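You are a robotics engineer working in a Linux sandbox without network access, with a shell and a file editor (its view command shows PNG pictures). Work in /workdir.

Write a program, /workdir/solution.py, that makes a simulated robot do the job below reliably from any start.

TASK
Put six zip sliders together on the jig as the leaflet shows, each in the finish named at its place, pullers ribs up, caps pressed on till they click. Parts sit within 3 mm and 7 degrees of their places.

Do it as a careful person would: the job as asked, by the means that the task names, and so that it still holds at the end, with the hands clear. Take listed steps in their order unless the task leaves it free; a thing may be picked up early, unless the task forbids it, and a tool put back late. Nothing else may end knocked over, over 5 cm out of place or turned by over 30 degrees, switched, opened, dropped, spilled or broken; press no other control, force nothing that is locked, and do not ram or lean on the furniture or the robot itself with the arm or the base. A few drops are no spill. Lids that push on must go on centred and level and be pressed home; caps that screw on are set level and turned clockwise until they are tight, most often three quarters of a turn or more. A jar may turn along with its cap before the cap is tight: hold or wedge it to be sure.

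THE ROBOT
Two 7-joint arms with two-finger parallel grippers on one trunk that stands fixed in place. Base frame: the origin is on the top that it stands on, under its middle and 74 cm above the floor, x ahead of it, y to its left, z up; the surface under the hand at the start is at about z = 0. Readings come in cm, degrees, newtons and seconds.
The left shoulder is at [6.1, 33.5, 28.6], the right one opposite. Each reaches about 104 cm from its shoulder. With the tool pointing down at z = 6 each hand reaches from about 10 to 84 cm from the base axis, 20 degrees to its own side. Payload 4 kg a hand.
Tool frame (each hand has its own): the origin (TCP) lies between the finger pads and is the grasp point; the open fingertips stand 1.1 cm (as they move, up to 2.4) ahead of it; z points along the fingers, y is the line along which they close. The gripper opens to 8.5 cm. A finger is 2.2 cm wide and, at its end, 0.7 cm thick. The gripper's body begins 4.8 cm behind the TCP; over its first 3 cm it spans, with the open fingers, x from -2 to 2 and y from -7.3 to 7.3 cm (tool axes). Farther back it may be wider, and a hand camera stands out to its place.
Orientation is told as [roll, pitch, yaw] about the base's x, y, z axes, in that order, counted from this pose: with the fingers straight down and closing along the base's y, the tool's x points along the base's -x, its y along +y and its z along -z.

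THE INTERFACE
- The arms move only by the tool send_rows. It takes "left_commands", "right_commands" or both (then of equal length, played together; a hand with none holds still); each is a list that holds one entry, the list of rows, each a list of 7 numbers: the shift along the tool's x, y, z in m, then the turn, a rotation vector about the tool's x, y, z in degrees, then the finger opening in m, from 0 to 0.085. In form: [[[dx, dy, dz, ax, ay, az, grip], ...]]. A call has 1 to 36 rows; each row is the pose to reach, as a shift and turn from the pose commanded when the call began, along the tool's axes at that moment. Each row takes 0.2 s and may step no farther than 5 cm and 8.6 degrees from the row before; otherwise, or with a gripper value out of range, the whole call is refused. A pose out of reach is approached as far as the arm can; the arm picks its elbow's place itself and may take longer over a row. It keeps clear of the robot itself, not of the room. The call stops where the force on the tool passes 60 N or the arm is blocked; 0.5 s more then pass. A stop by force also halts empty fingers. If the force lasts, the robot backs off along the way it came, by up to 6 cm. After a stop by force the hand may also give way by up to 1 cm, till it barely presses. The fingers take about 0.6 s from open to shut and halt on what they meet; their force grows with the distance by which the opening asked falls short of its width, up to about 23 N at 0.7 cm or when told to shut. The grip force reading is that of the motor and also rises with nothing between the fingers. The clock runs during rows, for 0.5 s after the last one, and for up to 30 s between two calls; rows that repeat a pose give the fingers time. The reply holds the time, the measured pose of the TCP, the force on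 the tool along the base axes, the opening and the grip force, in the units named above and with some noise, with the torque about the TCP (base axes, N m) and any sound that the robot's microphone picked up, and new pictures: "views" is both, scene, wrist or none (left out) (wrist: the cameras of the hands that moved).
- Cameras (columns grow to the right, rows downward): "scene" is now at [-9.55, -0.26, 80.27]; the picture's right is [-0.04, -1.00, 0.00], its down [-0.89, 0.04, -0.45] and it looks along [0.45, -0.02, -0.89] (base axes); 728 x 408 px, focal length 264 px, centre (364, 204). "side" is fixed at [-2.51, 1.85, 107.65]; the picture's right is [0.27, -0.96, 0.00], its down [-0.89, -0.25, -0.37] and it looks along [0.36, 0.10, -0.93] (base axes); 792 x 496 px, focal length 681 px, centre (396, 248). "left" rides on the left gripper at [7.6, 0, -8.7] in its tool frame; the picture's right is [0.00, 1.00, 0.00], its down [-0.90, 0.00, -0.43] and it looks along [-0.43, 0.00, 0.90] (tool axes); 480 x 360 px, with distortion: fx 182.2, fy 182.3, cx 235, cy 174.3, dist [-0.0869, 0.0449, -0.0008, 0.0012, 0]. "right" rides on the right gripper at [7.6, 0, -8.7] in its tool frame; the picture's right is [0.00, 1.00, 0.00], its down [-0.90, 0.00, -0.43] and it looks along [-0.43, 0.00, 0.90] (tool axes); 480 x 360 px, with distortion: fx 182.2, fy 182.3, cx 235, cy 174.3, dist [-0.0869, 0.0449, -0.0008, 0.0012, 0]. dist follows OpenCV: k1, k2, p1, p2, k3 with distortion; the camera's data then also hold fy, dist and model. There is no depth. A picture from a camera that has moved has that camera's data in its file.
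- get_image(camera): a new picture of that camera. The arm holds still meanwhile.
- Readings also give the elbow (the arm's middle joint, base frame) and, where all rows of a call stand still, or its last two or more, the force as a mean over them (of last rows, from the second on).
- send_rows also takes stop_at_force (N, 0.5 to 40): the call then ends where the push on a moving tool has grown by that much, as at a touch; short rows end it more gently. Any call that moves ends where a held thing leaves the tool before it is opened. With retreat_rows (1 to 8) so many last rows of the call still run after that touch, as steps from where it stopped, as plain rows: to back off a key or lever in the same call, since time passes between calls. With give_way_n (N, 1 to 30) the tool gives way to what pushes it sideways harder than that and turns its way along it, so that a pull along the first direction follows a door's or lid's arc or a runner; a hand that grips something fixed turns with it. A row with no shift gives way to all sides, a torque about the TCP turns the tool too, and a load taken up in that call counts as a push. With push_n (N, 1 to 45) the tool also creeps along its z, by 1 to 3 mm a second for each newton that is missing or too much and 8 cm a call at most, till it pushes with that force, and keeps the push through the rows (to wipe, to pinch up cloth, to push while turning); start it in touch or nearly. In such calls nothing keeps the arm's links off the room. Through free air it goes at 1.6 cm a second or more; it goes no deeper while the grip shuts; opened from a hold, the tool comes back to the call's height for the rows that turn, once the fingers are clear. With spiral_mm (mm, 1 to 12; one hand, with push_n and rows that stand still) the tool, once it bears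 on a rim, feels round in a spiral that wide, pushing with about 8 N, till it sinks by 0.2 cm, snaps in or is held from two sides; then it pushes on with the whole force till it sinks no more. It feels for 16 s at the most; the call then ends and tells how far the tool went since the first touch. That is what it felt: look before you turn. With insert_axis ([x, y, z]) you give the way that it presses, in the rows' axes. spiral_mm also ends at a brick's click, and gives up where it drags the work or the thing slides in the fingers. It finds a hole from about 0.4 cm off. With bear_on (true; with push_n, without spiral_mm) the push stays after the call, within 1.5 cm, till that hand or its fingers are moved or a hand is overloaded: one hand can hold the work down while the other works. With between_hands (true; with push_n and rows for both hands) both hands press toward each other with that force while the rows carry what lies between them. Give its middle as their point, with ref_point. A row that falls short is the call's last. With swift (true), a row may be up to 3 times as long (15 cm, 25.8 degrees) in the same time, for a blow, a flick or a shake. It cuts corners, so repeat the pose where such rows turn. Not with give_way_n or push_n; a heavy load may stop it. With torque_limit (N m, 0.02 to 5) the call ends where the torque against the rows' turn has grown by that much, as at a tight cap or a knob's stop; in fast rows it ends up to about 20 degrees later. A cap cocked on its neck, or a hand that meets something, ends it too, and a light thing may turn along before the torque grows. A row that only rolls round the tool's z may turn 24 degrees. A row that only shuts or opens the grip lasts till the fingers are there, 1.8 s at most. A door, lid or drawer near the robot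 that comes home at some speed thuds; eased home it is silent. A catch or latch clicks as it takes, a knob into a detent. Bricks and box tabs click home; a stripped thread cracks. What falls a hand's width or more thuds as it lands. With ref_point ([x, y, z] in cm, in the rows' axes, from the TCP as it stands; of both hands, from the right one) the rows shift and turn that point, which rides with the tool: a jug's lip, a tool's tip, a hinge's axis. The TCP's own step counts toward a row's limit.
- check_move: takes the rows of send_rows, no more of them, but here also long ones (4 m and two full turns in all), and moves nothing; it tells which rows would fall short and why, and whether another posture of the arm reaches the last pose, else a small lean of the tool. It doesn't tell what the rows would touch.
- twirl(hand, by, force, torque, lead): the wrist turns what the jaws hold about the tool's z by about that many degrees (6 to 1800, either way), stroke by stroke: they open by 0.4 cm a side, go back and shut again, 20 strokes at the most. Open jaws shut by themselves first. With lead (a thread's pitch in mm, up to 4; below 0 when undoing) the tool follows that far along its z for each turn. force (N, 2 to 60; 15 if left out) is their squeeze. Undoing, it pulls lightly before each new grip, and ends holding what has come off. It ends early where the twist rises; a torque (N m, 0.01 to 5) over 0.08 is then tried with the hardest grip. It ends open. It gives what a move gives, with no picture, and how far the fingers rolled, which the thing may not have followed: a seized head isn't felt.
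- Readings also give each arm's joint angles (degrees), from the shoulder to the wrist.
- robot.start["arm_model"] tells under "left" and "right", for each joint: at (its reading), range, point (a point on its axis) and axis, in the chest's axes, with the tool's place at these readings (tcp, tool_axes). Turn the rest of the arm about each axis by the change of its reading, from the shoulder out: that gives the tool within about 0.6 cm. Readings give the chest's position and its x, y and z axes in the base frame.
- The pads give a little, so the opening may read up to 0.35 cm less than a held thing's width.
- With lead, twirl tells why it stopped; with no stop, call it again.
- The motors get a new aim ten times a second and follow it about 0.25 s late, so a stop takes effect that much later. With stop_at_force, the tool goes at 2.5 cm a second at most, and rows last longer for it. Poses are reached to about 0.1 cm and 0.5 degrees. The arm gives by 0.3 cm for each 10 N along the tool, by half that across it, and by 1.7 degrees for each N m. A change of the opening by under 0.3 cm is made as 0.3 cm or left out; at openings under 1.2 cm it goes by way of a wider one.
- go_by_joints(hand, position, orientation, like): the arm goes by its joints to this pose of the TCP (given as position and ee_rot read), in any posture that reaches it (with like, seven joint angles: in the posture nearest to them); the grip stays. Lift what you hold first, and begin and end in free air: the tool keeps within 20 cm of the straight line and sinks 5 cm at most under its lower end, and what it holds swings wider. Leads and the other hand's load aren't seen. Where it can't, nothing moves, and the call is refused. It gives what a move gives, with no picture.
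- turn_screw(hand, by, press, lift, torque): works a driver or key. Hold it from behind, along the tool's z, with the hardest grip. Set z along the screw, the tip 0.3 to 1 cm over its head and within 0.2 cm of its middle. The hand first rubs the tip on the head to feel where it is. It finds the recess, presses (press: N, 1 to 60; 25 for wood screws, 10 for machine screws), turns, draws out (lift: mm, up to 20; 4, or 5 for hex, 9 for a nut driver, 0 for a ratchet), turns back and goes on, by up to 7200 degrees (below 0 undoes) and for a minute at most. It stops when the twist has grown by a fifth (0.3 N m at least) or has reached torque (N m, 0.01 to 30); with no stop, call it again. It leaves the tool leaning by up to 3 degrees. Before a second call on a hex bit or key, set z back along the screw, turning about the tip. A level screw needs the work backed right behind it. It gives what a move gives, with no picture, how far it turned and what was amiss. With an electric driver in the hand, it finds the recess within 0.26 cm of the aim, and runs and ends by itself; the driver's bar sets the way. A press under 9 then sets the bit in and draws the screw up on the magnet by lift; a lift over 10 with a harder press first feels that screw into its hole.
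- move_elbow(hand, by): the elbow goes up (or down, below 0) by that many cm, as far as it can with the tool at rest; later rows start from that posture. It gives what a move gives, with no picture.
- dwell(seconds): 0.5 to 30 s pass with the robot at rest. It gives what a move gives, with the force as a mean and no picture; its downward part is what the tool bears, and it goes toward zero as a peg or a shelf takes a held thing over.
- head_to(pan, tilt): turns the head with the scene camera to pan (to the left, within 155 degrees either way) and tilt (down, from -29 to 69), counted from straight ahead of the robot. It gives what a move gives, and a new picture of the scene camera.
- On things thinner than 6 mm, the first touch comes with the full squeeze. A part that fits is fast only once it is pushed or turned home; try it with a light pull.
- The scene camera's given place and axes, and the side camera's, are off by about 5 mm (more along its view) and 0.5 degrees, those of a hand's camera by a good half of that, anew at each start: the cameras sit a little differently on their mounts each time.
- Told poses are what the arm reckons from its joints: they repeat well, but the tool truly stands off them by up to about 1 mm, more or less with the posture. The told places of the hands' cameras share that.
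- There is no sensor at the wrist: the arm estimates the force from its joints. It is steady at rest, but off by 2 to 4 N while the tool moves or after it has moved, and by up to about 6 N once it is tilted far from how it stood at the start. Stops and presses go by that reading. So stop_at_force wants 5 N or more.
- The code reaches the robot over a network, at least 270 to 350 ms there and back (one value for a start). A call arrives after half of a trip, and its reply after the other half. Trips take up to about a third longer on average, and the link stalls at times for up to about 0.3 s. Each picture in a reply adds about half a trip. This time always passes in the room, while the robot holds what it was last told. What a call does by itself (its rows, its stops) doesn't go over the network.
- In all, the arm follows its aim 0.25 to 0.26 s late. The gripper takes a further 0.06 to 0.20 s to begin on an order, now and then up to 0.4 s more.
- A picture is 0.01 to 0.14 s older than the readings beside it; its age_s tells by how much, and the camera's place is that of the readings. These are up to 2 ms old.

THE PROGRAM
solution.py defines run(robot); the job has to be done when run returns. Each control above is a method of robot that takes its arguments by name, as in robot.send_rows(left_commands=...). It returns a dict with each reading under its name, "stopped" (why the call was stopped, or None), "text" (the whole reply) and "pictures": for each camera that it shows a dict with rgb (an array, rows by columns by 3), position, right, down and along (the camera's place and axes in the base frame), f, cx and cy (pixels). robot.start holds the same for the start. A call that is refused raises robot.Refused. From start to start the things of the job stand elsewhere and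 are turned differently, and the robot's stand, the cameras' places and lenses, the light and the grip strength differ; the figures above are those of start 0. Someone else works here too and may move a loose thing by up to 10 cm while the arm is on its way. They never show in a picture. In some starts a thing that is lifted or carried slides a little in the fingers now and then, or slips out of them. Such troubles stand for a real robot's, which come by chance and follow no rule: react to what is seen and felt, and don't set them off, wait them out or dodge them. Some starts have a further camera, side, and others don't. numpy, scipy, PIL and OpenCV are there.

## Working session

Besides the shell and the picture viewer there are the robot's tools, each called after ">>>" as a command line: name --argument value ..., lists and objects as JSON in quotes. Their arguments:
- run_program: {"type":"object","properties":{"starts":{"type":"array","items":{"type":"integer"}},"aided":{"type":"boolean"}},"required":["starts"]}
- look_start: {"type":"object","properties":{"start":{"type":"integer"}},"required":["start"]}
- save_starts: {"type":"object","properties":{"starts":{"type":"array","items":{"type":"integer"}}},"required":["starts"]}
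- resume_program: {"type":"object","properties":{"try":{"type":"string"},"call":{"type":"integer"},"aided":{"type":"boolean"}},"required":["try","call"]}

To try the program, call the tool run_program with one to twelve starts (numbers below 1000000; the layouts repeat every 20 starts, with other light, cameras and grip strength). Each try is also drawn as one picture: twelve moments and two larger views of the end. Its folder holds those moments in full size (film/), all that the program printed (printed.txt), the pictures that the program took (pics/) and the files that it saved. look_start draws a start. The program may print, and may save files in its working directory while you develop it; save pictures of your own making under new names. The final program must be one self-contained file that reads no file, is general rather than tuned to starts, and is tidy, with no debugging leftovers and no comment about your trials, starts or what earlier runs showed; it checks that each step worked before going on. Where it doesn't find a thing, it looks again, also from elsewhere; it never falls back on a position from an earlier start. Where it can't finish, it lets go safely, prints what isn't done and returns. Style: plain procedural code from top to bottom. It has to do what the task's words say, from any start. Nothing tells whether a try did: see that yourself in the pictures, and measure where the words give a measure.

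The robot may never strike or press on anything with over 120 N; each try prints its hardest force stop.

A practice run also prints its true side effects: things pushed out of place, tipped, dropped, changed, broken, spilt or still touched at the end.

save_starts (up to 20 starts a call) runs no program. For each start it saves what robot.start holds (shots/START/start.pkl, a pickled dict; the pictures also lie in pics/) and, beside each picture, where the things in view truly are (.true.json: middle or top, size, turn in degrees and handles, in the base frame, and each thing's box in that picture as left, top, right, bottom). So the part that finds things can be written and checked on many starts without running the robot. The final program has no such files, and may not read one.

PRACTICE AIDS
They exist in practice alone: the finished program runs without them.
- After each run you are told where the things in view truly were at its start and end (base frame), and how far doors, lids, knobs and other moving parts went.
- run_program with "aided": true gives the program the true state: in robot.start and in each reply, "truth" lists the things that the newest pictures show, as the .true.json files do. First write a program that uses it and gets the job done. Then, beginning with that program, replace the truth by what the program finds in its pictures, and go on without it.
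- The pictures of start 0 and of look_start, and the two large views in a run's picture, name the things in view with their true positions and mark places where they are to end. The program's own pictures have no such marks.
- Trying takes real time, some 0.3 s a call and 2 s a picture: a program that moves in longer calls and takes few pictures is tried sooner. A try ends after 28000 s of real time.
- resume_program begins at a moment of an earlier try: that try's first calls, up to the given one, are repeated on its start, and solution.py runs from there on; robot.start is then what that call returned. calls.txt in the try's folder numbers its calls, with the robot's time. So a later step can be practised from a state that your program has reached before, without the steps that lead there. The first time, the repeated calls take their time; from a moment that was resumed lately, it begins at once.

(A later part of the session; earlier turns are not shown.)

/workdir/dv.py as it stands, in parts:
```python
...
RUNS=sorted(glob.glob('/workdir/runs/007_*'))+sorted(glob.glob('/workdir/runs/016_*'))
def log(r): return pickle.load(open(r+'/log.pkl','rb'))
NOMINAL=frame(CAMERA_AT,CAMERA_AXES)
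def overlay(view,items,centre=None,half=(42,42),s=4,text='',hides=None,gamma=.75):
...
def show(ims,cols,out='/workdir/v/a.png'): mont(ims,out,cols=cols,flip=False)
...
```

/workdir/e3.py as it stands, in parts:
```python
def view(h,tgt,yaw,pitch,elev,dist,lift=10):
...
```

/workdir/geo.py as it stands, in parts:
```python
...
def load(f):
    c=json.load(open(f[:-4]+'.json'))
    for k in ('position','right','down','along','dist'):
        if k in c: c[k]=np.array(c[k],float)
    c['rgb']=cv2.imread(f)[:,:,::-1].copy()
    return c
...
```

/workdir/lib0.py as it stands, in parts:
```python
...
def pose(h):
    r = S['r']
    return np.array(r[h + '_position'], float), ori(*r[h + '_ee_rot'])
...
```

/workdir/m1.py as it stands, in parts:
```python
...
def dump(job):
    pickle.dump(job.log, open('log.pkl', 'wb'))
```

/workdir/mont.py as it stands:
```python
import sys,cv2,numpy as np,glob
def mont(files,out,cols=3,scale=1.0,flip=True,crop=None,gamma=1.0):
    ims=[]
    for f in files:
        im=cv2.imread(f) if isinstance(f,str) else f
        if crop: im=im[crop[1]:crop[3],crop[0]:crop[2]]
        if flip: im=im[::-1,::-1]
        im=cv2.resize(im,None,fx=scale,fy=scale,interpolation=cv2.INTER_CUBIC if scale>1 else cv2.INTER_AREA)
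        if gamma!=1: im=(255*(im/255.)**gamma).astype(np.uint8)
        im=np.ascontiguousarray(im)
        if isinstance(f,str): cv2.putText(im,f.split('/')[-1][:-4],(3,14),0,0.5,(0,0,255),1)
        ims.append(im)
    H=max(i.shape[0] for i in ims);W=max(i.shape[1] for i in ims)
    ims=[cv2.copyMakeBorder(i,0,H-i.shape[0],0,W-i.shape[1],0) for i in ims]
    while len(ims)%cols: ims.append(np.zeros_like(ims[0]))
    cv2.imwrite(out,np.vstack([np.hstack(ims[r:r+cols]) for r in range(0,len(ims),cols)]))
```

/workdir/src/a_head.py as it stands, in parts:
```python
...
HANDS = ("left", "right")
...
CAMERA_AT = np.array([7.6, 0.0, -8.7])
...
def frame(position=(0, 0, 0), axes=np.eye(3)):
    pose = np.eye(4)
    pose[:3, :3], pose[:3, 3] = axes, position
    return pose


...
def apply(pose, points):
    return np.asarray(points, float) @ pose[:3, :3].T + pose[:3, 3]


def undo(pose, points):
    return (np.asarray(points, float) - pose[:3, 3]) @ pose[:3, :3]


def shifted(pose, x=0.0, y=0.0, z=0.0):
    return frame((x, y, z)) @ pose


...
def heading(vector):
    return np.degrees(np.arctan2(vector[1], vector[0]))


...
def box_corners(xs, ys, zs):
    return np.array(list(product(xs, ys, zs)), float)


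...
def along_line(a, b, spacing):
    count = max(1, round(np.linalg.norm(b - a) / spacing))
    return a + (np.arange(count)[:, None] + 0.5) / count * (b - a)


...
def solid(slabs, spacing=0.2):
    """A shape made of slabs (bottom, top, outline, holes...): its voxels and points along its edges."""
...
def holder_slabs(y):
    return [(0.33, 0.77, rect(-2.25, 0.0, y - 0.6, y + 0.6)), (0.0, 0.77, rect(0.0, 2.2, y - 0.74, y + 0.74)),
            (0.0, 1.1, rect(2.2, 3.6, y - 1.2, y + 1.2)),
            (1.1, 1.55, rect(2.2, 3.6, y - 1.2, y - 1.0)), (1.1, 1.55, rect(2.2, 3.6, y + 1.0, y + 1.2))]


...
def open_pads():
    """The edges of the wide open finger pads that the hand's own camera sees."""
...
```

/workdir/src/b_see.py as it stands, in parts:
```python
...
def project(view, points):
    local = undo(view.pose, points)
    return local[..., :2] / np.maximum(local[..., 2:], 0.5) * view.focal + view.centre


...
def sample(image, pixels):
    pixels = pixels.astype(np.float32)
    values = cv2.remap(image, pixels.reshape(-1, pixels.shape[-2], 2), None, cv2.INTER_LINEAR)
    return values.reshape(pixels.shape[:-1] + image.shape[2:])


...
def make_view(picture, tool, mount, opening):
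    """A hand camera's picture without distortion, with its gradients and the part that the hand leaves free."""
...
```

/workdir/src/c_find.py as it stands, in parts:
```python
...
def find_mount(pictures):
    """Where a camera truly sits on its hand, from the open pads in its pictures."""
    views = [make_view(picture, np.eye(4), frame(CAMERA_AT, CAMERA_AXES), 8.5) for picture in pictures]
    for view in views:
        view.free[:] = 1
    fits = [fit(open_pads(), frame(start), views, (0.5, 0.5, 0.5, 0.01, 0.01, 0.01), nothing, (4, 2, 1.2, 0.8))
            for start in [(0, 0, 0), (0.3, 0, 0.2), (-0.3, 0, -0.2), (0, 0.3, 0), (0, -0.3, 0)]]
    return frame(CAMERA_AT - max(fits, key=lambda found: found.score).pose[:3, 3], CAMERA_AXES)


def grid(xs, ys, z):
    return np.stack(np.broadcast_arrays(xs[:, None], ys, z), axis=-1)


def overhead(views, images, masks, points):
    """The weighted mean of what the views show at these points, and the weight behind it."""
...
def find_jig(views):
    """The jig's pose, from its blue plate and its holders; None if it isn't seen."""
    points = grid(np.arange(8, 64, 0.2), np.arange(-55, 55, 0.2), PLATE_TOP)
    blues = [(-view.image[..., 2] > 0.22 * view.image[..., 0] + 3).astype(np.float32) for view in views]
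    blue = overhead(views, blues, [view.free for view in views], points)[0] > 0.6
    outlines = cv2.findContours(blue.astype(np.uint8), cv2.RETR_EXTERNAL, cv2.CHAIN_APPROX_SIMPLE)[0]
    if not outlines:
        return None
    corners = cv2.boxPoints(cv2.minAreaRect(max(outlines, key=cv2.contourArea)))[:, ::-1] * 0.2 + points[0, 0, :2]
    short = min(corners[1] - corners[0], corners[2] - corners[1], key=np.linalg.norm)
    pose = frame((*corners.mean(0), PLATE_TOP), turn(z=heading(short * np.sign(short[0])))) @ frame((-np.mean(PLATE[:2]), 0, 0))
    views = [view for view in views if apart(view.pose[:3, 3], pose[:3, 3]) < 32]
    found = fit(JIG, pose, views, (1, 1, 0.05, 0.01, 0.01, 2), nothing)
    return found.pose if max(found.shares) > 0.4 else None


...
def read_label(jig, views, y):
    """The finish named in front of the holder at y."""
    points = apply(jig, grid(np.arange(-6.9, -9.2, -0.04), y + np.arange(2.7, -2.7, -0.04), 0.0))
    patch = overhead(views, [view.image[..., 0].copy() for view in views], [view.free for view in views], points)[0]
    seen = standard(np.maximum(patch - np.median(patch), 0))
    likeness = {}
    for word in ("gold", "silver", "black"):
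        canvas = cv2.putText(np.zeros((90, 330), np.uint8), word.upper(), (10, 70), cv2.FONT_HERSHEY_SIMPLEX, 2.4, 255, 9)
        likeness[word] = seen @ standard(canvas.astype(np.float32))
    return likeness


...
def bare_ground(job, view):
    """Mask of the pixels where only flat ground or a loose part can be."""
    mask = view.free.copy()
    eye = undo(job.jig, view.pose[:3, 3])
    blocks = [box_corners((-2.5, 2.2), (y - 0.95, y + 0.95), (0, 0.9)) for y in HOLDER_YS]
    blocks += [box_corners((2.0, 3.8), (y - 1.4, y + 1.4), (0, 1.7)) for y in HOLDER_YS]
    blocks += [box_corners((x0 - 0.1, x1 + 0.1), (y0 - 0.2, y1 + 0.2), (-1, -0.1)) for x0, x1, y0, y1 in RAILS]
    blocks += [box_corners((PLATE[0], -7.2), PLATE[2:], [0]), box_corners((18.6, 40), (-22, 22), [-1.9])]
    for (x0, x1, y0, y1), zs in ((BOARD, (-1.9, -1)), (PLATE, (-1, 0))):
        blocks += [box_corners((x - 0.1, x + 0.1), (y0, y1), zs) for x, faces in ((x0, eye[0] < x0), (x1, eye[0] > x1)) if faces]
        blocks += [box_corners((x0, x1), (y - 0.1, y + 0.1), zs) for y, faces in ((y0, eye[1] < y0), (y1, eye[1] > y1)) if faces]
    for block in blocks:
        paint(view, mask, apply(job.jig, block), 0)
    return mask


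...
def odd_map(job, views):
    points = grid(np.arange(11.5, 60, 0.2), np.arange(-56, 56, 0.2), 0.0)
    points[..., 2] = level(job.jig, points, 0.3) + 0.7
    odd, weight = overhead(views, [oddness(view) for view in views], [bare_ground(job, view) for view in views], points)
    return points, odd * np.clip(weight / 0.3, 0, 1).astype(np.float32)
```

View /workdir/v/a.png

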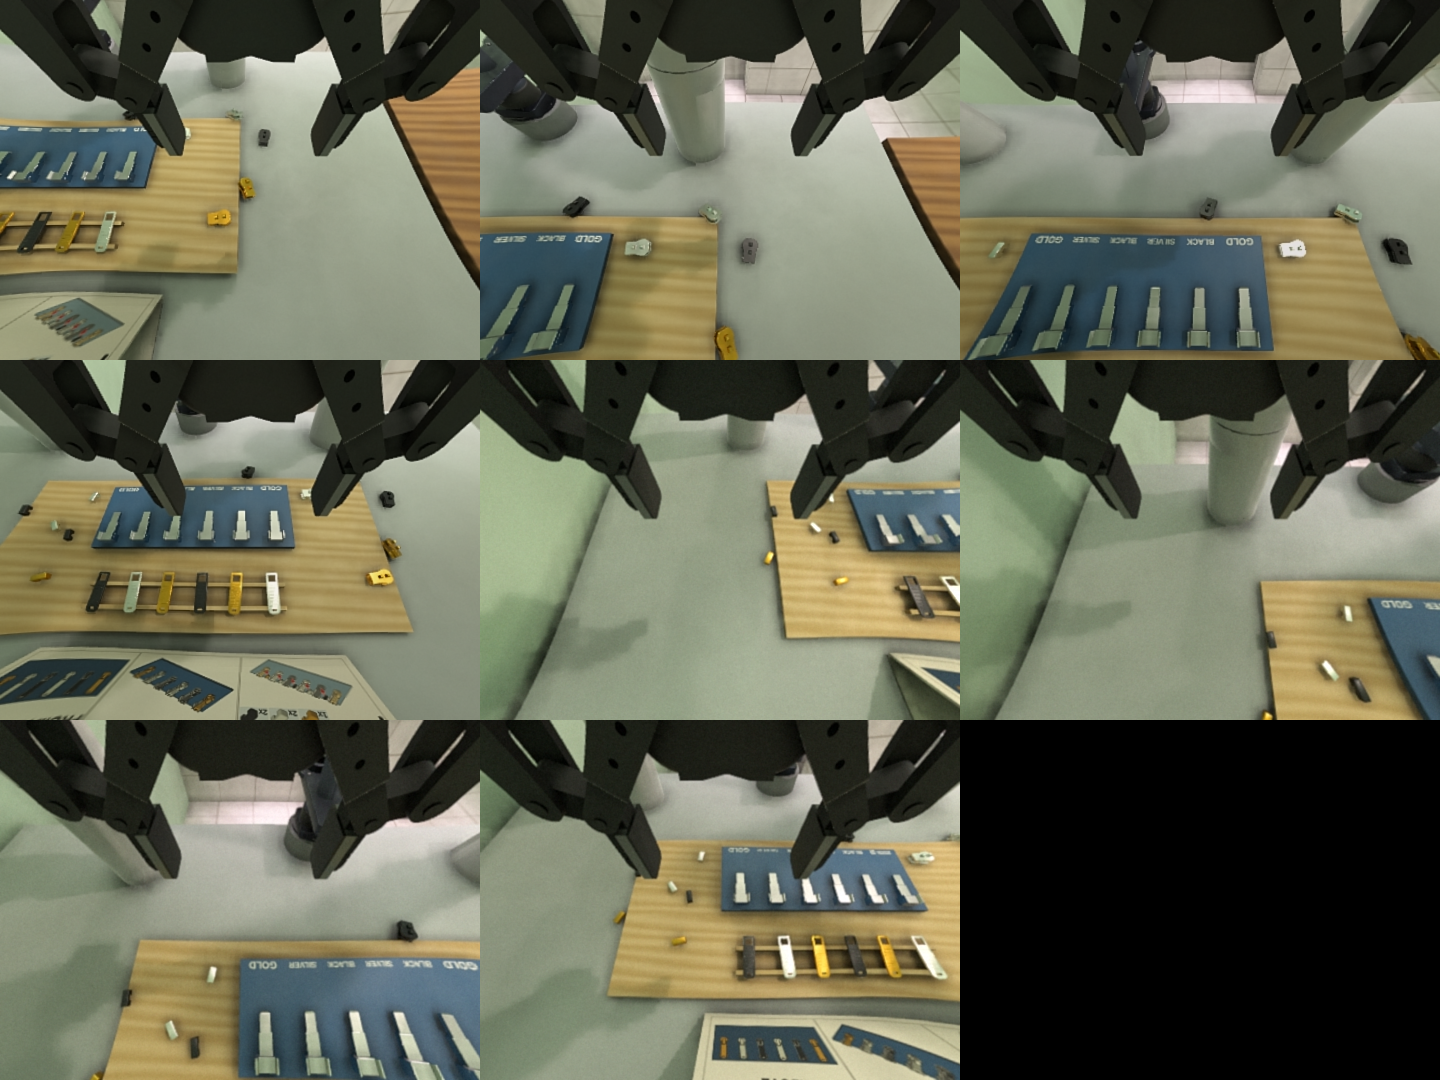

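```bash
cd /workdir && cat > t6.py <<'E'
from dv import *
H=solid([slab for y in HOLDER_YS for slab in holder_slabs(y)], 0.25)
def line(a,b):
    l=along_line(np.array(a,float),np.array(b,float),.4)
    return SimpleNamespace(points=l,tangents=np.gradient(l,axis=0),middle=l.mean(0),low=np.zeros(3),filled=np.zeros((1,1,1),bool))
MM=pickle.load(open('mounts.pkl','rb'))
def profile(V,jig,axis,c0,c1,o0,o1,z):
    cs=np.arange(c0,c1,.02); os_=np.arange(o0,o1,.25)
    out=[]
    for v in V:
        P=grid(cs,os_,z) if axis==0 else grid(os_,cs,z).transpose(1,0,2)
        P=apply(jig,P); px=project(v,P); ok=(sample(v.free,px)>.9).all(0)
        if ok.sum()<8: continue
        pr=np.median(sample(v.image,px)[:,ok],axis=1); g=np.linalg.norm(np.gradient(cv2.GaussianBlur(pr,(1,0),sigmaX=.01,sigmaY=2),axis=0),axis=1)
        eye=undo(jig,v.pose[:3,3])
        out.append((round(float(cs[g.argmax()]),2),round(float(eye[axis]),0)))
    return out
for r in RUNS[:1]+RUNS[1:2]+RUNS[5:7]:
    L=log(r); M=MM[r]; jig=L[-1]['jig']
    V=[make_view(e['cam'],e['tool'],M[e['hand']],e['width']) for e in L if e['tag'] in('jig','survey')]
    print(r[-8:])
    print(' plate front',profile(V,jig,0,-9.6,-8.2,-16,16,0))
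    print(' plate back',profile(V,jig,0,3.8,5,-16,16,0))
    print(' plate left',profile(V,jig,1,16,18,-8,4,0))
    print(' plate right',profile(V,jig,1,-18,-16,-8,4,0))
    print(' board front',profile(V,jig,0,-13,-10,-30,30,-1))
    print(' board back',profile(V,jig,0,15.5,18,-30,30,-1))
    print(' board left',profile(V,jig,1,31,34.5,-10,15,-1))
    print(' board right',profile(V,jig,1,-34.5,-31,-10,15,-1))
E
python t6.py
```

```text
7_start1
 plate front [(-8.36, 22.0), (-8.4, 1.0), (-8.42, 1.0), (-8.98, 22.0), (-8.52, 9.0), (-8.56, 6.0), (-8.54, 5.0), (-9.0, 22.0), (-9.04, 1.0), (-8.54, 1.0), (-8.94, 22.0), (-8.94, 9.0), (-8.94, 6.0), (-8.88, 5.0)]
 plate back [(4.44, 22.0), (4.46, 1.0), (4.44, 1.0), (4.9, 22.0), (4.36, 9.0), (4.36, 6.0), (4.4, 5.0), (4.34, 11.0), (4.88, 22.0), (4.44, 1.0), (4.34, 1.0), (4.88, 22.0), (4.42, 9.0), (4.34, 6.0), (4.38, 5.0), (4.36, 11.0)]
 plate left [(17.72, 39.0), (17.82, 39.0), (17.2, 14.0), (17.14, 14.0), (17.16, 6.0), (17.02, -7.0), (17.1, 3.0), (17.04, -4.0), (17.32, -11.0), (17.18, -11.0), (17.22, 7.0), (17.14, -7.0), (17.14, 3.0), (17.08, -4.0)]
 plate right [(-17.14, 14.0), (-17.2, 14.0), (-17.12, 6.0), (-17.14, -7.0), (-17.12, 3.0), (-17.12, -4.0), (-17.14, -36.0), (-17.1, -37.0), (-17.0, -11.0), (-16.98, -11.0), (-16.9, 7.0), (-17.02, -7.0), (-16.88, 3.0), (-16.98, -4.0)]
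 board front [(-10.12, 22.0), (-11.68, 1.0), (-11.68, 1.0), (-10.26, 22.0), (-11.76, 9.0), (-11.74, 6.0), (-10.1, 5.0), (-11.58, 22.0), (-11.74, 1.0), (-11.66, 1.0), (-10.14, 22.0), (-11.6, 9.0), (-11.64, 6.0), (-10.1, 5.0)]
 board back [(17.2, 22.0), (17.18, 22.0), (17.22, 22.0), (17.2, 22.0)]
 board left [(32.96, 39.0), (33.02, 39.0), (32.88, 14.0), (32.94, 14.0), (32.86, 6.0), (33.0, -11.0), (33.02, 7.0)]
 board right [(-33.16, 14.0), (-33.02, -7.0), (-32.9, -36.0), (-32.92, -37.0), (-32.7, -11.0), (-32.68, -11.0), (-32.7, -7.0)]
7_start9
 plate front [(-8.56, 22.0), (-8.3, 1.0), (-8.42, 1.0), (-8.66, 22.0), (-8.44, 9.0), (-8.42, 6.0), (-8.48, 5.0), (-8.72, 22.0), (-8.32, 1.0), (-8.28, 1.0), (-8.62, 22.0), (-8.4, 9.0), (-8.38, 6.0), (-8.9, 5.0)]
 plate back [(4.9, 22.0), (3.88, 1.0), (4.42, 1.0), (4.92, 22.0), (4.38, 9.0), (4.38, 6.0), (4.6, 5.0), (4.32, 11.0), (4.64, 22.0), (4.6, 1.0), (4.56, 1.0), (4.48, 22.0), (4.42, 9.0), (4.42, 6.0), (4.38, 5.0), (4.4, 11.0)]
 plate left [(17.88, 39.0), (17.88, 39.0), (17.26, 14.0), (17.28, 14.0), (17.22, 7.0), (17.08, -7.0), (17.1, 4.0), (17.12, -4.0), (17.22, -12.0), (17.08, -12.0), (17.2, 6.0), (17.12, -7.0), (17.16, 3.0), (17.08, -4.0)]
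 plate right [(-16.98, 14.0), (-16.94, 14.0), (-16.94, 7.0), (-17.08, -7.0), (-17.0, 4.0), (-17.06, -4.0), (-17.16, -37.0), (-17.1, -37.0), (-17.04, -12.0), (-17.04, -12.0), (-16.88, 6.0), (-17.08, -7.0), (-16.96, 3.0), (-17.02, -4.0)]
 board front [(-11.32, 22.0), (-11.6, 1.0), (-11.74, 1.0), (-10.16, 22.0), (-11.68, 9.0), (-11.56, 6.0), (-11.8, 5.0), (-11.24, 22.0), (-11.58, 1.0), (-11.64, 1.0), (-10.12, 22.0), (-11.6, 9.0), (-11.52, 6.0), (-10.1, 5.0)]
 board back [(17.3, 22.0), (17.16, 22.0), (17.3, 22.0), (17.24, 22.0)]
 board left [(33.08, 39.0), (33.1, 39.0), (33.04, 14.0), (33.0, 14.0), (32.98, 7.0), (32.92, -12.0), (32.92, 6.0)]
 board right [(-32.54, 14.0), (-32.82, -7.0), (-32.86, -37.0), (-32.94, -37.0), (-32.82, -12.0), (-32.72, -12.0), (-32.76, -7.0)]
_start27
 plate front [(-8.94, 17.0), (-8.64, -4.0), (-8.56, -4.0), (-9.0, 17.0), (-9.0, 9.0), (-9.04, 6.0), (-8.96, 5.0), (-9.04, 17.0), (-8.56, -4.0), (-8.6, -4.0), (-9.08, 17.0), (-8.98, 9.0), (-8.96, 6.0), (-8.96, 5.0)]
 plate back [(4.78, 17.0), (4.86, 17.0), (4.44, 9.0), (4.34, 6.0), (4.32, 5.0), (4.32, 11.0), (4.82, 17.0), (4.84, 17.0), (4.5, 9.0), (4.38, 6.0), (4.34, 5.0), (4.34, 11.0)]
 plate left [(17.9, 45.0), (17.5, 45.0), (17.4, 19.0), (17.42, 20.0), (17.22, 7.0), (17.26, -6.0), (17.12, 4.0), (17.3, -3.0), (17.04, -7.0), (17.08, -6.0), (17.14, 7.0), (16.98, -6.0), (17.06, 4.0), (17.02, -3.0)]
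 plate right [(-16.64, 20.0), (-16.8, 7.0), (-16.96, -6.0), (-16.82, 4.0), (-16.92, -3.0), (-17.12, -31.0), (-17.2, -31.0), (-17.12, -7.0), (-17.08, -6.0), (-16.98, 7.0), (-17.04, -6.0), (-17.0, 4.0), (-17.0, -3.0)]
 board front [(-10.22, 17.0), (-11.78, -4.0), (-11.78, -4.0), (-11.66, 17.0), (-10.1, 9.0), (-11.76, 6.0), (-10.1, 5.0), (-11.62, 17.0), (-11.8, -4.0), (-11.82, -4.0), (-10.1, 17.0), (-10.1, 9.0), (-11.72, 6.0), (-10.1, 5.0)]
 board back [(17.16, 17.0), (17.08, 17.0), (17.14, 17.0), (17.1, 17.0)]
 board left [(33.18, 45.0), (33.14, 45.0), (33.06, 19.0), (33.12, 20.0), (33.08, 7.0), (32.84, -6.0), (32.8, 7.0)]
 board right [(-32.54, -6.0), (-32.92, -31.0), (-32.94, -31.0), (-32.88, -7.0), (-32.86, -6.0), (-32.84, -6.0)]
_start32
 plate front [(-9.06, 17.0), (-9.18, -4.0), (-8.54, -4.0), (-9.2, 17.0), (-8.56, 9.0), (-9.02, 6.0), (-8.98, 5.0), (-8.76, 17.0), (-8.36, -4.0), (-8.48, -4.0), (-8.94, 17.0), (-8.6, 9.0), (-8.48, 5.0), (-8.58, 4.0)]
 plate back [(4.72, 17.0), (4.76, 17.0), (4.36, 9.0), (4.36, 6.0), (4.36, 5.0), (4.32, 11.0), (4.78, 17.0), (4.82, 17.0), (4.4, 9.0), (4.4, 5.0), (4.36, 4.0), (4.32, 10.0)]
 plate left [(17.84, 35.0), (17.8, 35.0), (17.26, 10.0), (17.3, 10.0), (17.2, 7.0), (17.2, -6.0), (17.1, 4.0), (17.26, -3.0), (17.12, -17.0), (17.12, 6.0), (17.06, -7.0), (17.1, 3.0), (17.18, -4.0)]
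 plate right [(-16.82, 10.0), (-16.88, 10.0), (-16.96, 7.0), (-17.08, -6.0), (-17.04, 4.0), (-17.1, -3.0), (-17.26, -42.0), (-17.36, -42.0), (-17.18, -17.0), (-17.06, -17.0), (-17.12, 6.0), (-17.12, -7.0), (-17.16, 3.0), (-17.08, -4.0)]
 board front [(-10.1, 17.0), (-11.88, -4.0), (-11.72, -4.0), (-10.22, 17.0), (-10.12, 9.0), (-11.78, 6.0), (-10.1, 5.0), (-11.78, 17.0), (-11.64, -4.0), (-11.86, -4.0), (-11.84, 17.0), (-10.1, 9.0), (-11.8, 5.0), (-11.78, 4.0)]
 board back [(17.06, 17.0), (17.02, 17.0), (17.24, 17.0), (17.16, 17.0)]
 board left [(33.1, 35.0), (33.1, 35.0), (33.06, 10.0), (33.16, 10.0), (33.08, 7.0), (32.84, 6.0)]
 board right [(-32.54, 10.0), (-32.72, -6.0), (-32.96, -42.0), (-33.06, -42.0), (-32.9, -17.0), (-32.88, -17.0), (-32.96, -7.0)]
```

```bash
cd /workdir && sed -i 's/^BOARD = .*/BOARD = (-11.75, 17.2, -32.95, 32.95)/; s/^PLATE = .*/PLATE = (-8.6, 4.35, -17.05, 17.05)/' src/a_head.py && cat > t7.py <<'E'
from dv import *
MM=pickle.load(open('mounts.pkl','rb'))
r=RUNS[1]; L=log(r); M=MM[r]; jig=L[-1]['jig']
V=[make_view(e['cam'],e['tool'],M[e['hand']],e['width']) for e in L if e['tag'] in('jig','survey')]
ims=[]
for k,z,xs in ((7,-.1,np.arange(17,6,-.025)),(5,0,np.arange(-5,-10,-.025))):
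    v=V[k]; P=apply(jig,grid(xs,np.arange(18,-18,-.025),z))
    im=np.ascontiguousarray(sample(v.rgb,project(v,P))[...,::-1])
    for x in range(int(xs[-1])+1,int(xs[0])+1):
        j=int((xs[0]-x)/.025); cv2.line(im,(0,j),(40,j),(0,0,255),1); cv2.putText(im,str(x),(42,j+4),0,.4,(0,0,255))
    for y in range(-17,18):
        i=int((18-y)/.025); cv2.line(im,(i,0),(i,10),(0,0,255),1); cv2.putText(im,str(y),(i-6,22),0,.35,(0,0,255))
    ims.append(im)
cv2.imwrite('v/a.png',np.vstack(ims))
E
python t7.py
```

```text
(no output)
```

View /workdir/v/a.png

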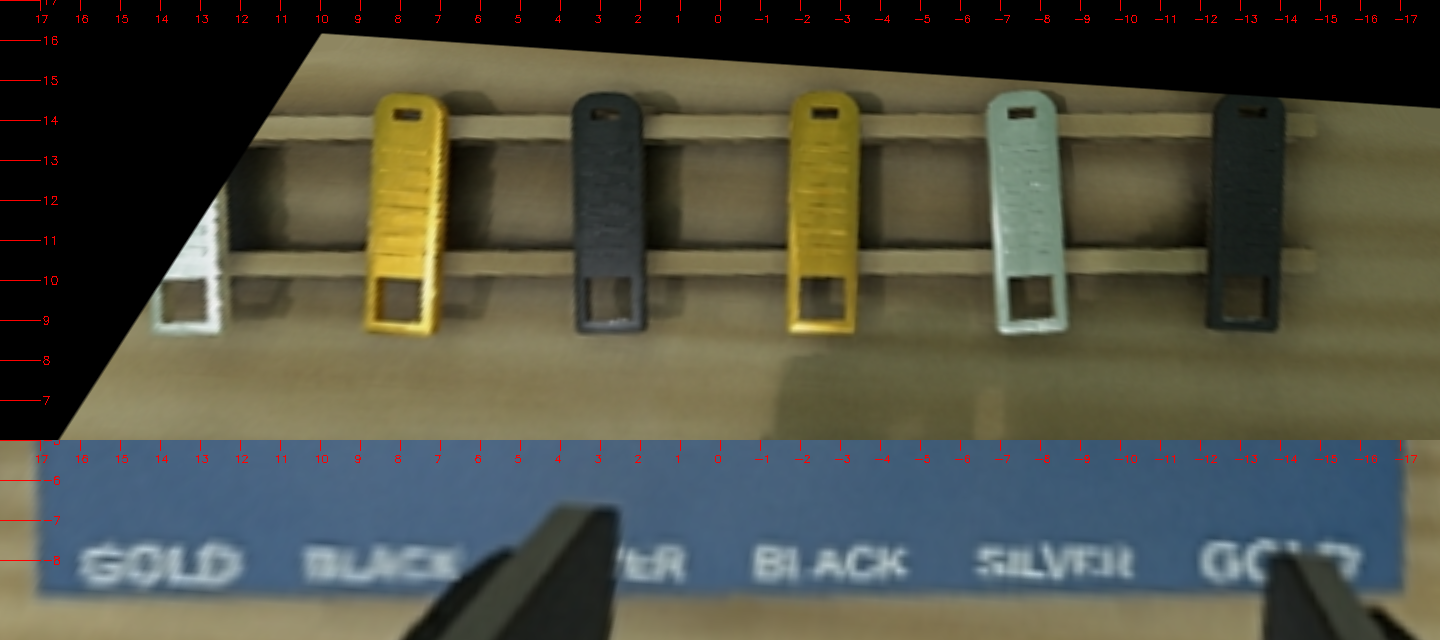

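```bash
cd /workdir && sed -i 's/^PLATE = .*/PLATE = (-8.95, 4.35, -17.05, 17.05)/; s/^RAILS = .*/RAILS = [(x - 0.28, x + 0.28, -14.9, 14.9) for x in (10.45, 13.85)]/' src/a_head.py && cat > t8.py <<'E'
from dv import *
P=open_pads();ims=[]
for r in RUNS:
  L=log(r)
  for h in HANDS:
    pics=[e['cam'] for e in L if e['tag']=='survey' and e['hand']==h]
    out=[]
    views=[make_view(p,np.eye(4),NOMINAL,8.5) for p in pics]
    for v in views: v.free[:]=1
    F=[fit(P,frame(s),views,(.5,.5,.5,.01,.01,.01),nothing,(3,2,1.2,.8)) for s in product((-.3,0,.3),(-.25,.25),(-.3,0,.3))]
    F.sort(key=lambda f:-f.score)
    U=[]
    for f in F:
        if not any(np.linalg.norm(f.pose[:3,3]-u.pose[:3,3])<.06 for u in U): U.append(f)
    old=pickle.load(open('mounts.pkl','rb'))[r][h][:3,3]
    print(r[-7:],h[0],'old',CAMERA_AT-old,*[(u.pose[:3,3],round(float(u.score),1)) for u in U[:3]],[e['width'] for e in L if e['tag']=='survey' and e['hand']==h][:2])
    if (r[-2:],h) in(('25','right'),('23','left')): ims+=[overlay(views[2],[(P,U[0].pose)],half=(150,60),s=4,centre=np.array([0,0,0]),gamma=.5)]
show(ims,1)
E
python t8.py | sed 's/array//g'
```

```text
_start1 l old [-0.16 -0.19 -0.35] (([-0.16, -0.19, -0.35]), 33.6) (([ 0.23, -0.42,  0.15]), 1.8) (([0.23, 0.05, 0.28]), 1.5) [8.52, 8.52]
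_start1 r old [-0.09 -0.01  0.06] (([-0.09, -0.01,  0.06]), 26.9) (([ 0.28, -0.25, -0.46]), 9.1) (([ 0.29,  0.24, -0.49]), 7.0) [8.52, 8.52]
_start9 l old [-0.01 -0.03  0.12] (([-0.01, -0.03,  0.11]), 34.0) (([ 0.37, -0.26, -0.4 ]), 13.9) (([ 0.38,  0.21, -0.44]), 13.7) [8.51, 8.51]
_start9 r old [-0.08 -0.04  0.13] (([-0.08, -0.04,  0.13]), 31.5) (([ 0.3 , -0.27, -0.39]), 13.7) (([ 0.3 ,  0.21, -0.41]), 11.5) [8.51, 8.51]
start20 l old [-0.34 -0.11  0.38] (([-0.34, -0.11,  0.37]), 29.7) (([ 0.05, -0.34, -0.15]), 10.3) (([ 0.06,  0.14, -0.19]), 9.7) [8.52, 8.52]
start20 r old [ 0.43 -0.19 -0.18] (([ 0.43, -0.19, -0.18]), 33.0) (([0.1 , 0.03, 0.32]), 5.8) (([0.06, 0.06, 0.37]), 5.1) [8.52, 8.52]
start23 l old [ 0.1  -0.26 -0.18] (([ 0.1 , -0.26, -0.18]), 35.6) (([-0.24, -0.05,  0.34]), 5.1) (([ 0.47, -0.01,  0.47]), 1.3) [8.51, 8.51]
start23 r old [ 0.48 -0.09 -0.41] (([ 0.48, -0.09, -0.41]), 32.0) (([ 0.35, -0.17, -0.2 ]), 9.6) (([ 0.31,  0.02, -0.15]), 7.5) [8.51, 8.51]
start25 l old [-0.04 -0.08 -0.19] (([-0.04, -0.08, -0.19]), 33.8) (([ 0.34,  0.16, -0.7 ]), 14.7) (([ 0.34, -0.31, -0.71]), 13.1) [8.51, 8.51]
start25 r old [-0.01  0.19  0.01] (([-0.41,  0.44,  0.55]), 33.5) (([-0.01,  0.19,  0.01]), 14.9) (([ 0.25, -0.01, -0.4 ]), 9.9) [8.51, 8.51]
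start27 l old [-0.06  0.09 -0.35] (([-0.06,  0.09, -0.35]), 33.4) (([-0.44, -0.14,  0.15]), 9.4) (([ 0.36,  0.31, -0.84]), 7.5) [8.51, 8.51]
start27 r old [-0.12  0.05  0.05] (([-0.12,  0.05,  0.05]), 30.5) (([ 0.27, -0.2 , -0.48]), 10.2) (([ 0.26,  0.29, -0.5 ]), 8.2) [8.51, 8.51]
start32 l old [-0.28  0.07 -0.04] (([-0.28,  0.07, -0.04]), 30.7) (([ 0.11, -0.17, -0.56]), 10.0) (([ 0.12,  0.31, -0.6 ]), 9.3) [8.53, 8.53]
start32 r old [ 0.12 -0.24  0.26] (([ 0.12, -0.24,  0.26]), 28.9) (([ 0.49,  0.02, -0.27]), 10.9) (([-0.23, -0.02,  0.76]), 5.3) [8.53, 8.53]
start35 l old [ 0.22 -0.01 -0.01] (([ 0.22, -0.01, -0.01]), 34.2) (([ 0.09, -0.09,  0.16]), 16.6) (([ 0.59,  0.24, -0.55]), 12.7) [8.52, 8.52]
start35 r old [-0.22 -0.17  0.38] (([-0.22, -0.16,  0.38]), 34.1) (([ 0.17, -0.39, -0.16]), 14.4) (([ 0.17,  0.08, -0.18]), 12.7) [8.52, 8.52]
start37 l old [-0.28  0.08 -0.12] (([-0.28,  0.08, -0.12]), 32.9) (([ 0.1 , -0.16, -0.63]), 11.4) (([ 0.11,  0.32, -0.66]), 11.0) [8.51, 8.51]
start37 r old [-0.1   0.32  0.  ] (([-0.1 ,  0.32,  0.01]), 28.3) (([ 0.51, -0.1 , -0.53]), 1.3) (([ 0.51, -0.1 ,  0.22]), -5.1) [8.51, 8.51]
start39 l old [ 0.01 -0.31 -0.32] (([ 0.01, -0.31, -0.31]), 31.9) (([ 0.04,  0.19, -0.33]), -5.0) (([ 0.04,  0.2 , -0.4 ]), -5.6) [8.51, 8.51]
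start39 r old [-0.21 -0.21  0.32] (([-0.21, -0.21,  0.32]), 34.0) (([ 0.18,  0.04, -0.21]), 13.9) (([ 0.18, -0.43, -0.23]), 13.5) [8.51, 8.51]
```

View /workdir/v/a.png

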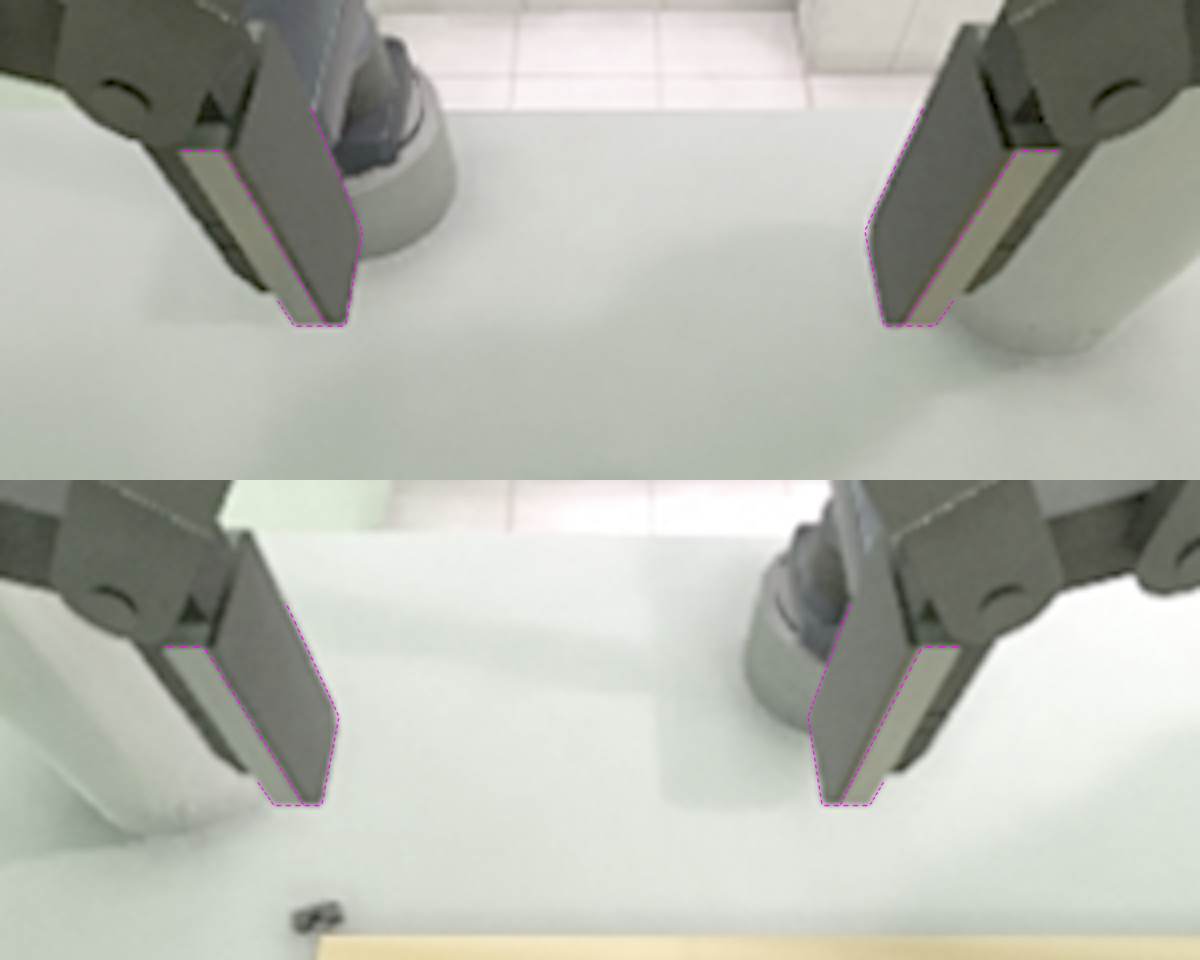

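```bash
cd /workdir && python - <<'E'
s=open('src/c_find.py').read()
s=s.replace("""    fits = [fit(open_pads(), frame(start), views, (0.5, 0.5, 0.5, 0.01, 0.01, 0.01), nothing, (4, 2, 1.2, 0.8))
            for start in [(0, 0, 0), (0.3, 0, 0.2), (-0.3, 0, -0.2), (0, 0.3, 0), (0, -0.3, 0)]]
""","""    pads = open_pads()
    fits = [fit(pads, frame(start), views, (0.5, 0.5, 0.5, 0.01, 0.01, 0.01), nothing, (3, 2, 1.2, 0.8))
            for start in product((-0.5, -0.17, 0.17, 0.5), (-0.4, 0, 0.4), (-0.4, 0, 0.4))]
""")
s=s.replace("np.arange(-6.9, -9.2, -0.04)","np.arange(-7.2, -8.8, -0.04)").replace("box_corners((PLATE[0], -7.2)","box_corners((PLATE[0], -7.4)")
open('src/c_find.py','w').write(s)
E
cat > t4.py <<'E'
from dv import *
J={};ims=[]
for r in RUNS:
    L=log(r); t=time.time()
    M={h:find_mount([e['cam'] for e in L if e['tag']=='survey' and e['hand']==h][:2]) for h in HANDS}
    V=[make_view(e['cam'],e['tool'],M[e['hand']],e['width']) for e in L if e['tag']=='survey']
    t=time.time()-t
    jig=find_jig(V)
    if jig is None: print(r,'none'); jig=L[-1]['jig']
    W=[make_view(e['cam'],e['tool'],M[e['hand']],e['width']) for e in L if e['tag']=='jig']
    out=[]
    for ws in (W[:4],W[4:]):
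        f=fit(JIG,jig,ws,(1,1,.5,.01,.01,2),nothing); out+=[f.pose[:3,3]-L[-1]['jig'][:3,3],round(heading(f.pose[:,0]),2)]
    print(r[-7:],jig[:3,3]-L[-1]['jig'][:3,3],round(heading(jig[:,0]),2),*out,round(t,1))
    J[r]=(M,jig)
    for vs in ([V[2],V[6]],W):
        lab=[read_label(jig,vs,y) for y in HOLDER_YS]
        print('    ',[(max(l,key=l.get)[0],round(float(np.diff(sorted(l.values()))[-1]),2)) for l in lab])
pickle.dump(J,open('jigs.pkl','wb'))
E
python t4.py
```

```text
_start1 [0.03 0.08 0.07] 0.23 [-0.01  0.01  0.  ] 0.17 [ 0.01  0.08 -0.03] 0.19 1.7
     [('g', 0.54), ('b', 0.13), ('s', 0.07), ('b', 0.14), ('s', 0.04), ('g', 0.31)]
     [('g', 0.54), ('b', 0.06), ('s', 0.22), ('b', 0.2), ('s', 0.24), ('g', 0.54)]
_start9 [ 0.11  0.1  -0.03] 0.01 [ 0.    0.05 -0.02] 0.25 [ 0.03  0.05 -0.02] 0.0 1.7
     [('g', 0.54), ('b', 0.15), ('s', 0.11), ('b', 0.17), ('s', 0.14), ('g', 0.62)]
     [('g', 0.54), ('b', 0.19), ('s', 0.29), ('b', 0.3), ('s', 0.34), ('g', 0.21)]
/workdir/runs/016_start20 none
start20 [0. 0. 0.] 0.0 [ 0.06 -0.02  0.02] -0.06 [-0.02 -0.03 -0.  ] -0.2 1.7
     [('g', 0.6), ('b', 0.14), ('s', 0.11), ('b', 0.11), ('s', 0.09), ('g', 0.63)]
     [('g', 0.58), ('b', 0.1), ('s', 0.27), ('b', 0.16), ('s', 0.24), ('g', 0.37)]
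/workdir/runs/016_start23 none
start23 [0. 0. 0.] 0.0 [ 0.01  0.23 -0.09] -0.07 [ 0.06 -0.   -0.01] -0.1 1.7
     [('g', 0.56), ('b', 0.28), ('b', 0.12), ('b', 0.19), ('b', 0.1), ('g', 0.32)]
     [('g', 0.37), ('b', 0.1), ('s', 0.14), ('b', 0.18), ('s', 0.13), ('g', 0.03)]
start25 [-0.04 -3.57  0.04] 0.01 [-0.04 -3.5  -0.02] -0.0 [ 0.   -3.47 -0.04] 0.17 1.8
     [('b', 0.0), ('s', 0.1), ('s', 0.02), ('s', 0.09), ('b', 0.05), ('g', 0.07)]
     [('s', 0.05), ('s', 0.11), ('s', 0.06), ('s', 0.14), ('s', 0.04), ('b', 0.01)]
/workdir/runs/016_start27 none
start27 [0. 0. 0.] 0.0 [-0.06  0.11 -0.05] 0.11 [-0.05  0.03 -0.04] 0.06 1.7
     [('g', 0.52), ('b', 0.14), ('b', 0.05), ('b', 0.13), ('s', 0.08), ('g', 0.33)]
     [('g', 0.47), ('b', 0.15), ('s', 0.16), ('b', 0.2), ('s', 0.14), ('g', 0.39)]
start32 [-0.06  7.2  -0.09] -0.03 [-0.01  7.11  0.03] -0.07 [ 0.    7.12 -0.01] -0.16 1.7
     [('b', 0.16), ('b', 0.15), ('b', 0.05), ('b', 0.0), ('b', 0.04), ('b', 0.09)]
     [('s', 0.01), ('b', 0.16), ('b', 0.13), ('b', 0.02), ('b', 0.01), ('b', 0.05)]
start35 [-0.02  0.2   0.05] -0.08 [-0.02  0.09 -0.03] 0.1 [-0.03  0.21  0.03] -0.07 1.6
     [('g', 0.58), ('b', 0.19), ('s', 0.11), ('b', 0.25), ('s', 0.21), ('g', 0.63)]
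     [('g', 0.28), ('b', 0.18), ('s', 0.19), ('b', 0.29), ('s', 0.24), ('g', 0.2)]
start37 [-0.04  0.15  0.02] -0.01 [ 0.01  0.02 -0.01] 0.0 [ 0.01  0.1  -0.02] -0.01 1.7
     [('g', 0.62), ('b', 0.15), ('s', 0.01), ('b', 0.21), ('s', 0.14), ('g', 0.41)]
     [('g', 0.52), ('b', 0.16), ('s', 0.22), ('b', 0.12), ('s', 0.2), ('g', 0.48)]
start39 [ 0.11 11.44 -0.04] 0.03 [ 0.   11.25 -0.07] 0.24 [ 0.05 11.16 -0.07] -0.05 1.7
     [('b', 0.1), ('b', 0.09), ('g', 0.6), ('b', 0.17), ('s', 0.06), ('b', 0.21)]
     [('g', 0.01), ('b', 0.11), ('g', 0.61), ('b', 0.24), ('s', 0.24), ('b', 0.23)]
```

```bash
cd /workdir && cat > t9.py <<'E'
from dv import *
J=pickle.load(open('jigs.pkl','rb'));ims=[]
for r in RUNS:
    L=log(r); M,_=J[r]
    V=[make_view(e['cam'],e['tool'],M[e['hand']],e['width']) for e in L if e['tag']=='survey']
    P=grid(np.arange(60,8,-.25),np.arange(55,-55,-.25),1.9)
    im=np.dstack([overhead(V,[v.rgb[...,c].astype(np.float32) for v in V],[v.free for v in V],P)[0] for c in (2,1,0)]).astype(np.uint8)
    cv2.putText(im,r[-7:],(3,14),0,.5,(0,0,255)); ims.append(im)
show(ims,3)
E
python t9.py
```

```text
(no output)
```

View /workdir/v/a.png

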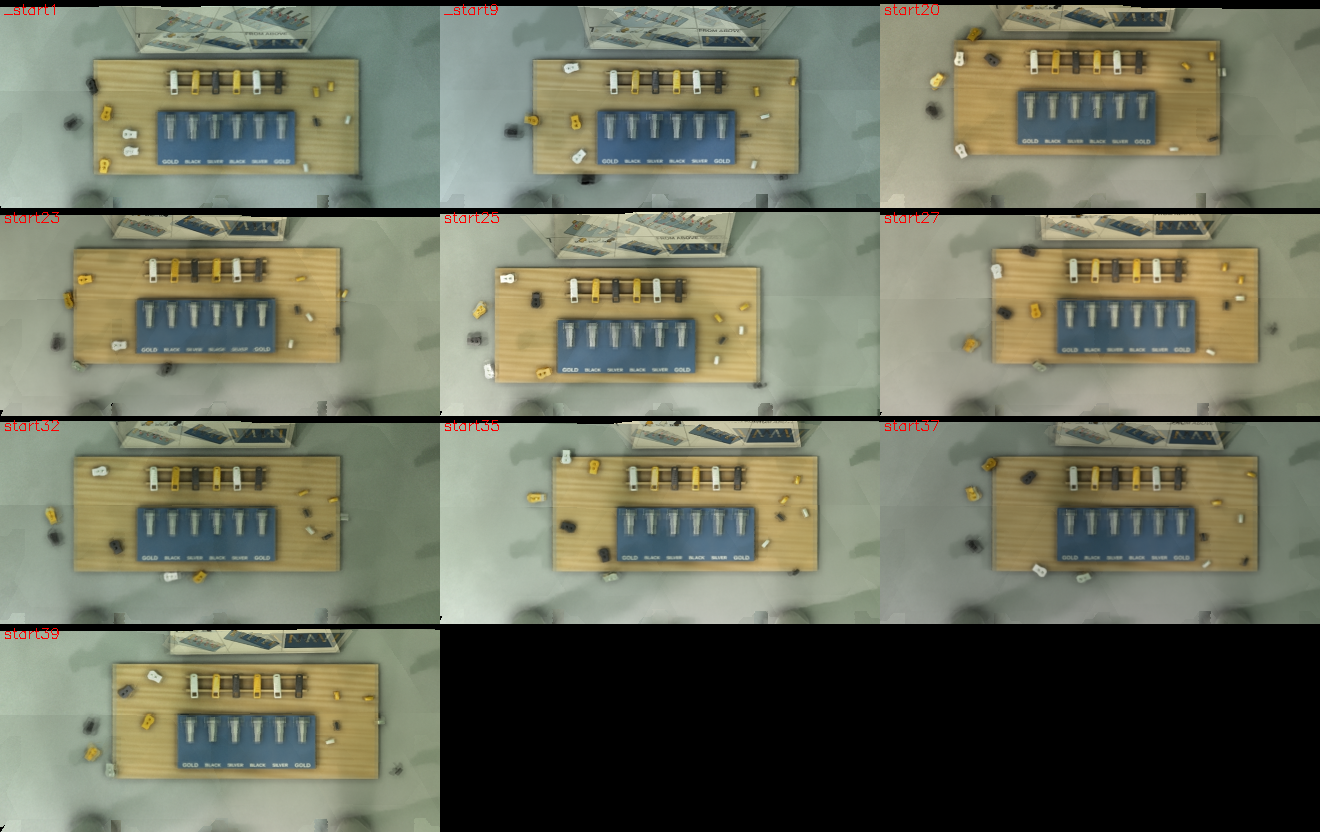

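```bash
cd /workdir && python - <<'E'
s=open('src/c_find.py').read()
s=s.replace("""    blues = [(-view.image[..., 2] > 0.22 * view.image[..., 0] + 3).astype(np.float32) for view in views]
    blue = overhead(views, blues, [view.free for view in views], points)[0] > 0.6
    outlines = cv2.findContours(blue.astype(np.uint8), cv2.RETR_EXTERNAL, cv2.CHAIN_APPROX_SIMPLE)[0]
""","""    blues = [np.log((view.rgb[..., 2] + np.float32(8)) / (view.rgb[..., 0] + np.float32(8))) for view in views]
    blue = overhead(views, blues, [view.free for view in views], points)[0]
    plate = cv2.morphologyEx((blue > np.percentile(blue, (50, 97)).mean()).astype(np.uint8), cv2.MORPH_OPEN, np.ones((5, 5)))
    outlines = cv2.findContours(plate, cv2.RETR_EXTERNAL, cv2.CHAIN_APPROX_SIMPLE)[0]
""")
s=s.replace("""    found = fit(JIG, pose, views, (1, 1, 0.05, 0.01, 0.01, 2), nothing)
    return found.pose if max(found.shares) > 0.4 else None""","""    fits = [fit(JIG, shifted(pose, x=x), views, (1, 1, 0.05, 0.01, 0.01, 2), nothing) for x in (-0.5, 0, 0.5)]
    found = max(fits, key=lambda found: found.score)
    return found.pose if max(found.shares, default=0) > 0.4 else None""")
open('src/c_find.py','w').write(s)
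E
python t4.py | grep -v "^    "
```

```text
_start1 [0.03 0.08 0.07] 0.23 [-0.01  0.01  0.  ] 0.17 [ 0.01  0.08 -0.03] 0.19 1.7
_start9 [ 0.11  0.1  -0.03] 0.02 [ 0.    0.05 -0.02] 0.25 [ 0.03  0.05 -0.02] 0.0 1.7
start20 [ 0.08 -0.05 -0.05] -0.17 [ 0.06 -0.02  0.02] -0.06 [-0.02 -0.03 -0.  ] -0.2 1.8
start23 [-0.05  0.19 -0.29] -0.37 [ 0.    0.23 -0.1 ] -0.08 [ 0.06 -0.   -0.01] -0.1 1.7
start25 [-0.04  0.03  0.01] -0.01 [-0.04  0.01  0.  ] -0.03 [-0.    0.07  0.  ] 0.11 1.7
start27 [-0.07  0.11 -0.17] 0.16 [-0.06  0.11 -0.05] 0.11 [-0.05  0.03 -0.05] 0.06 1.7
start32 [-0.06  0.08 -0.13] -0.11 [-0.03  0.01  0.01] -0.11 [-0.02  0.01  0.01] -0.18 1.7
start35 [-0.02  0.2   0.05] -0.07 [-0.02  0.09 -0.03] 0.1 [-0.03  0.21  0.03] -0.07 1.7
start37 [-0.04  0.15  0.02] -0.01 [ 0.01  0.02 -0.01] 0.0 [ 0.01  0.1  -0.02] -0.01 1.6
start39 [ 0.11 -0.01 -0.07] -0.02 [ 0.05  0.03 -0.04] 0.2 [ 0.07 -0.06 -0.01] -0.03 1.7
```

```bash
cd /workdir && sed -i 's/(1, 1, 0.05, 0.01, 0.01, 2), nothing) for x/(1, 1, 0.001, 0.001, 0.001, 2), nothing) for x/' src/c_find.py && python t4.py >/dev/null && cat > t9.py <<'E'
from dv import *
J=pickle.load(open('jigs.pkl','rb'));ims=[]
for r in RUNS[:9]:
    L=log(r); M,jig=J[r]
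    V=[make_view(e['cam'],e['tool'],M[e['hand']],e['width']) for e in L if e['tag']=='survey']
    job=SimpleNamespace(jig=jig)
    P,o=odd_map(job,V)
    im=cv2.cvtColor((255*o[::-1,::-1]).astype(np.uint8),cv2.COLOR_GRAY2BGR)
    for t in L[-1]['things']:
        c=t['centre']; cv2.circle(im,(int((P[0,-1,1]-c[1])/.2),int((P[-1,0,0]-c[0])/.2)),13,(0,0,255),1)
    cv2.putText(im,r[-7:],(3,14),0,.5,(0,0,255)); ims.append(im)
show(ims,3)
E
python t9.py
```

```text
(no output)
```

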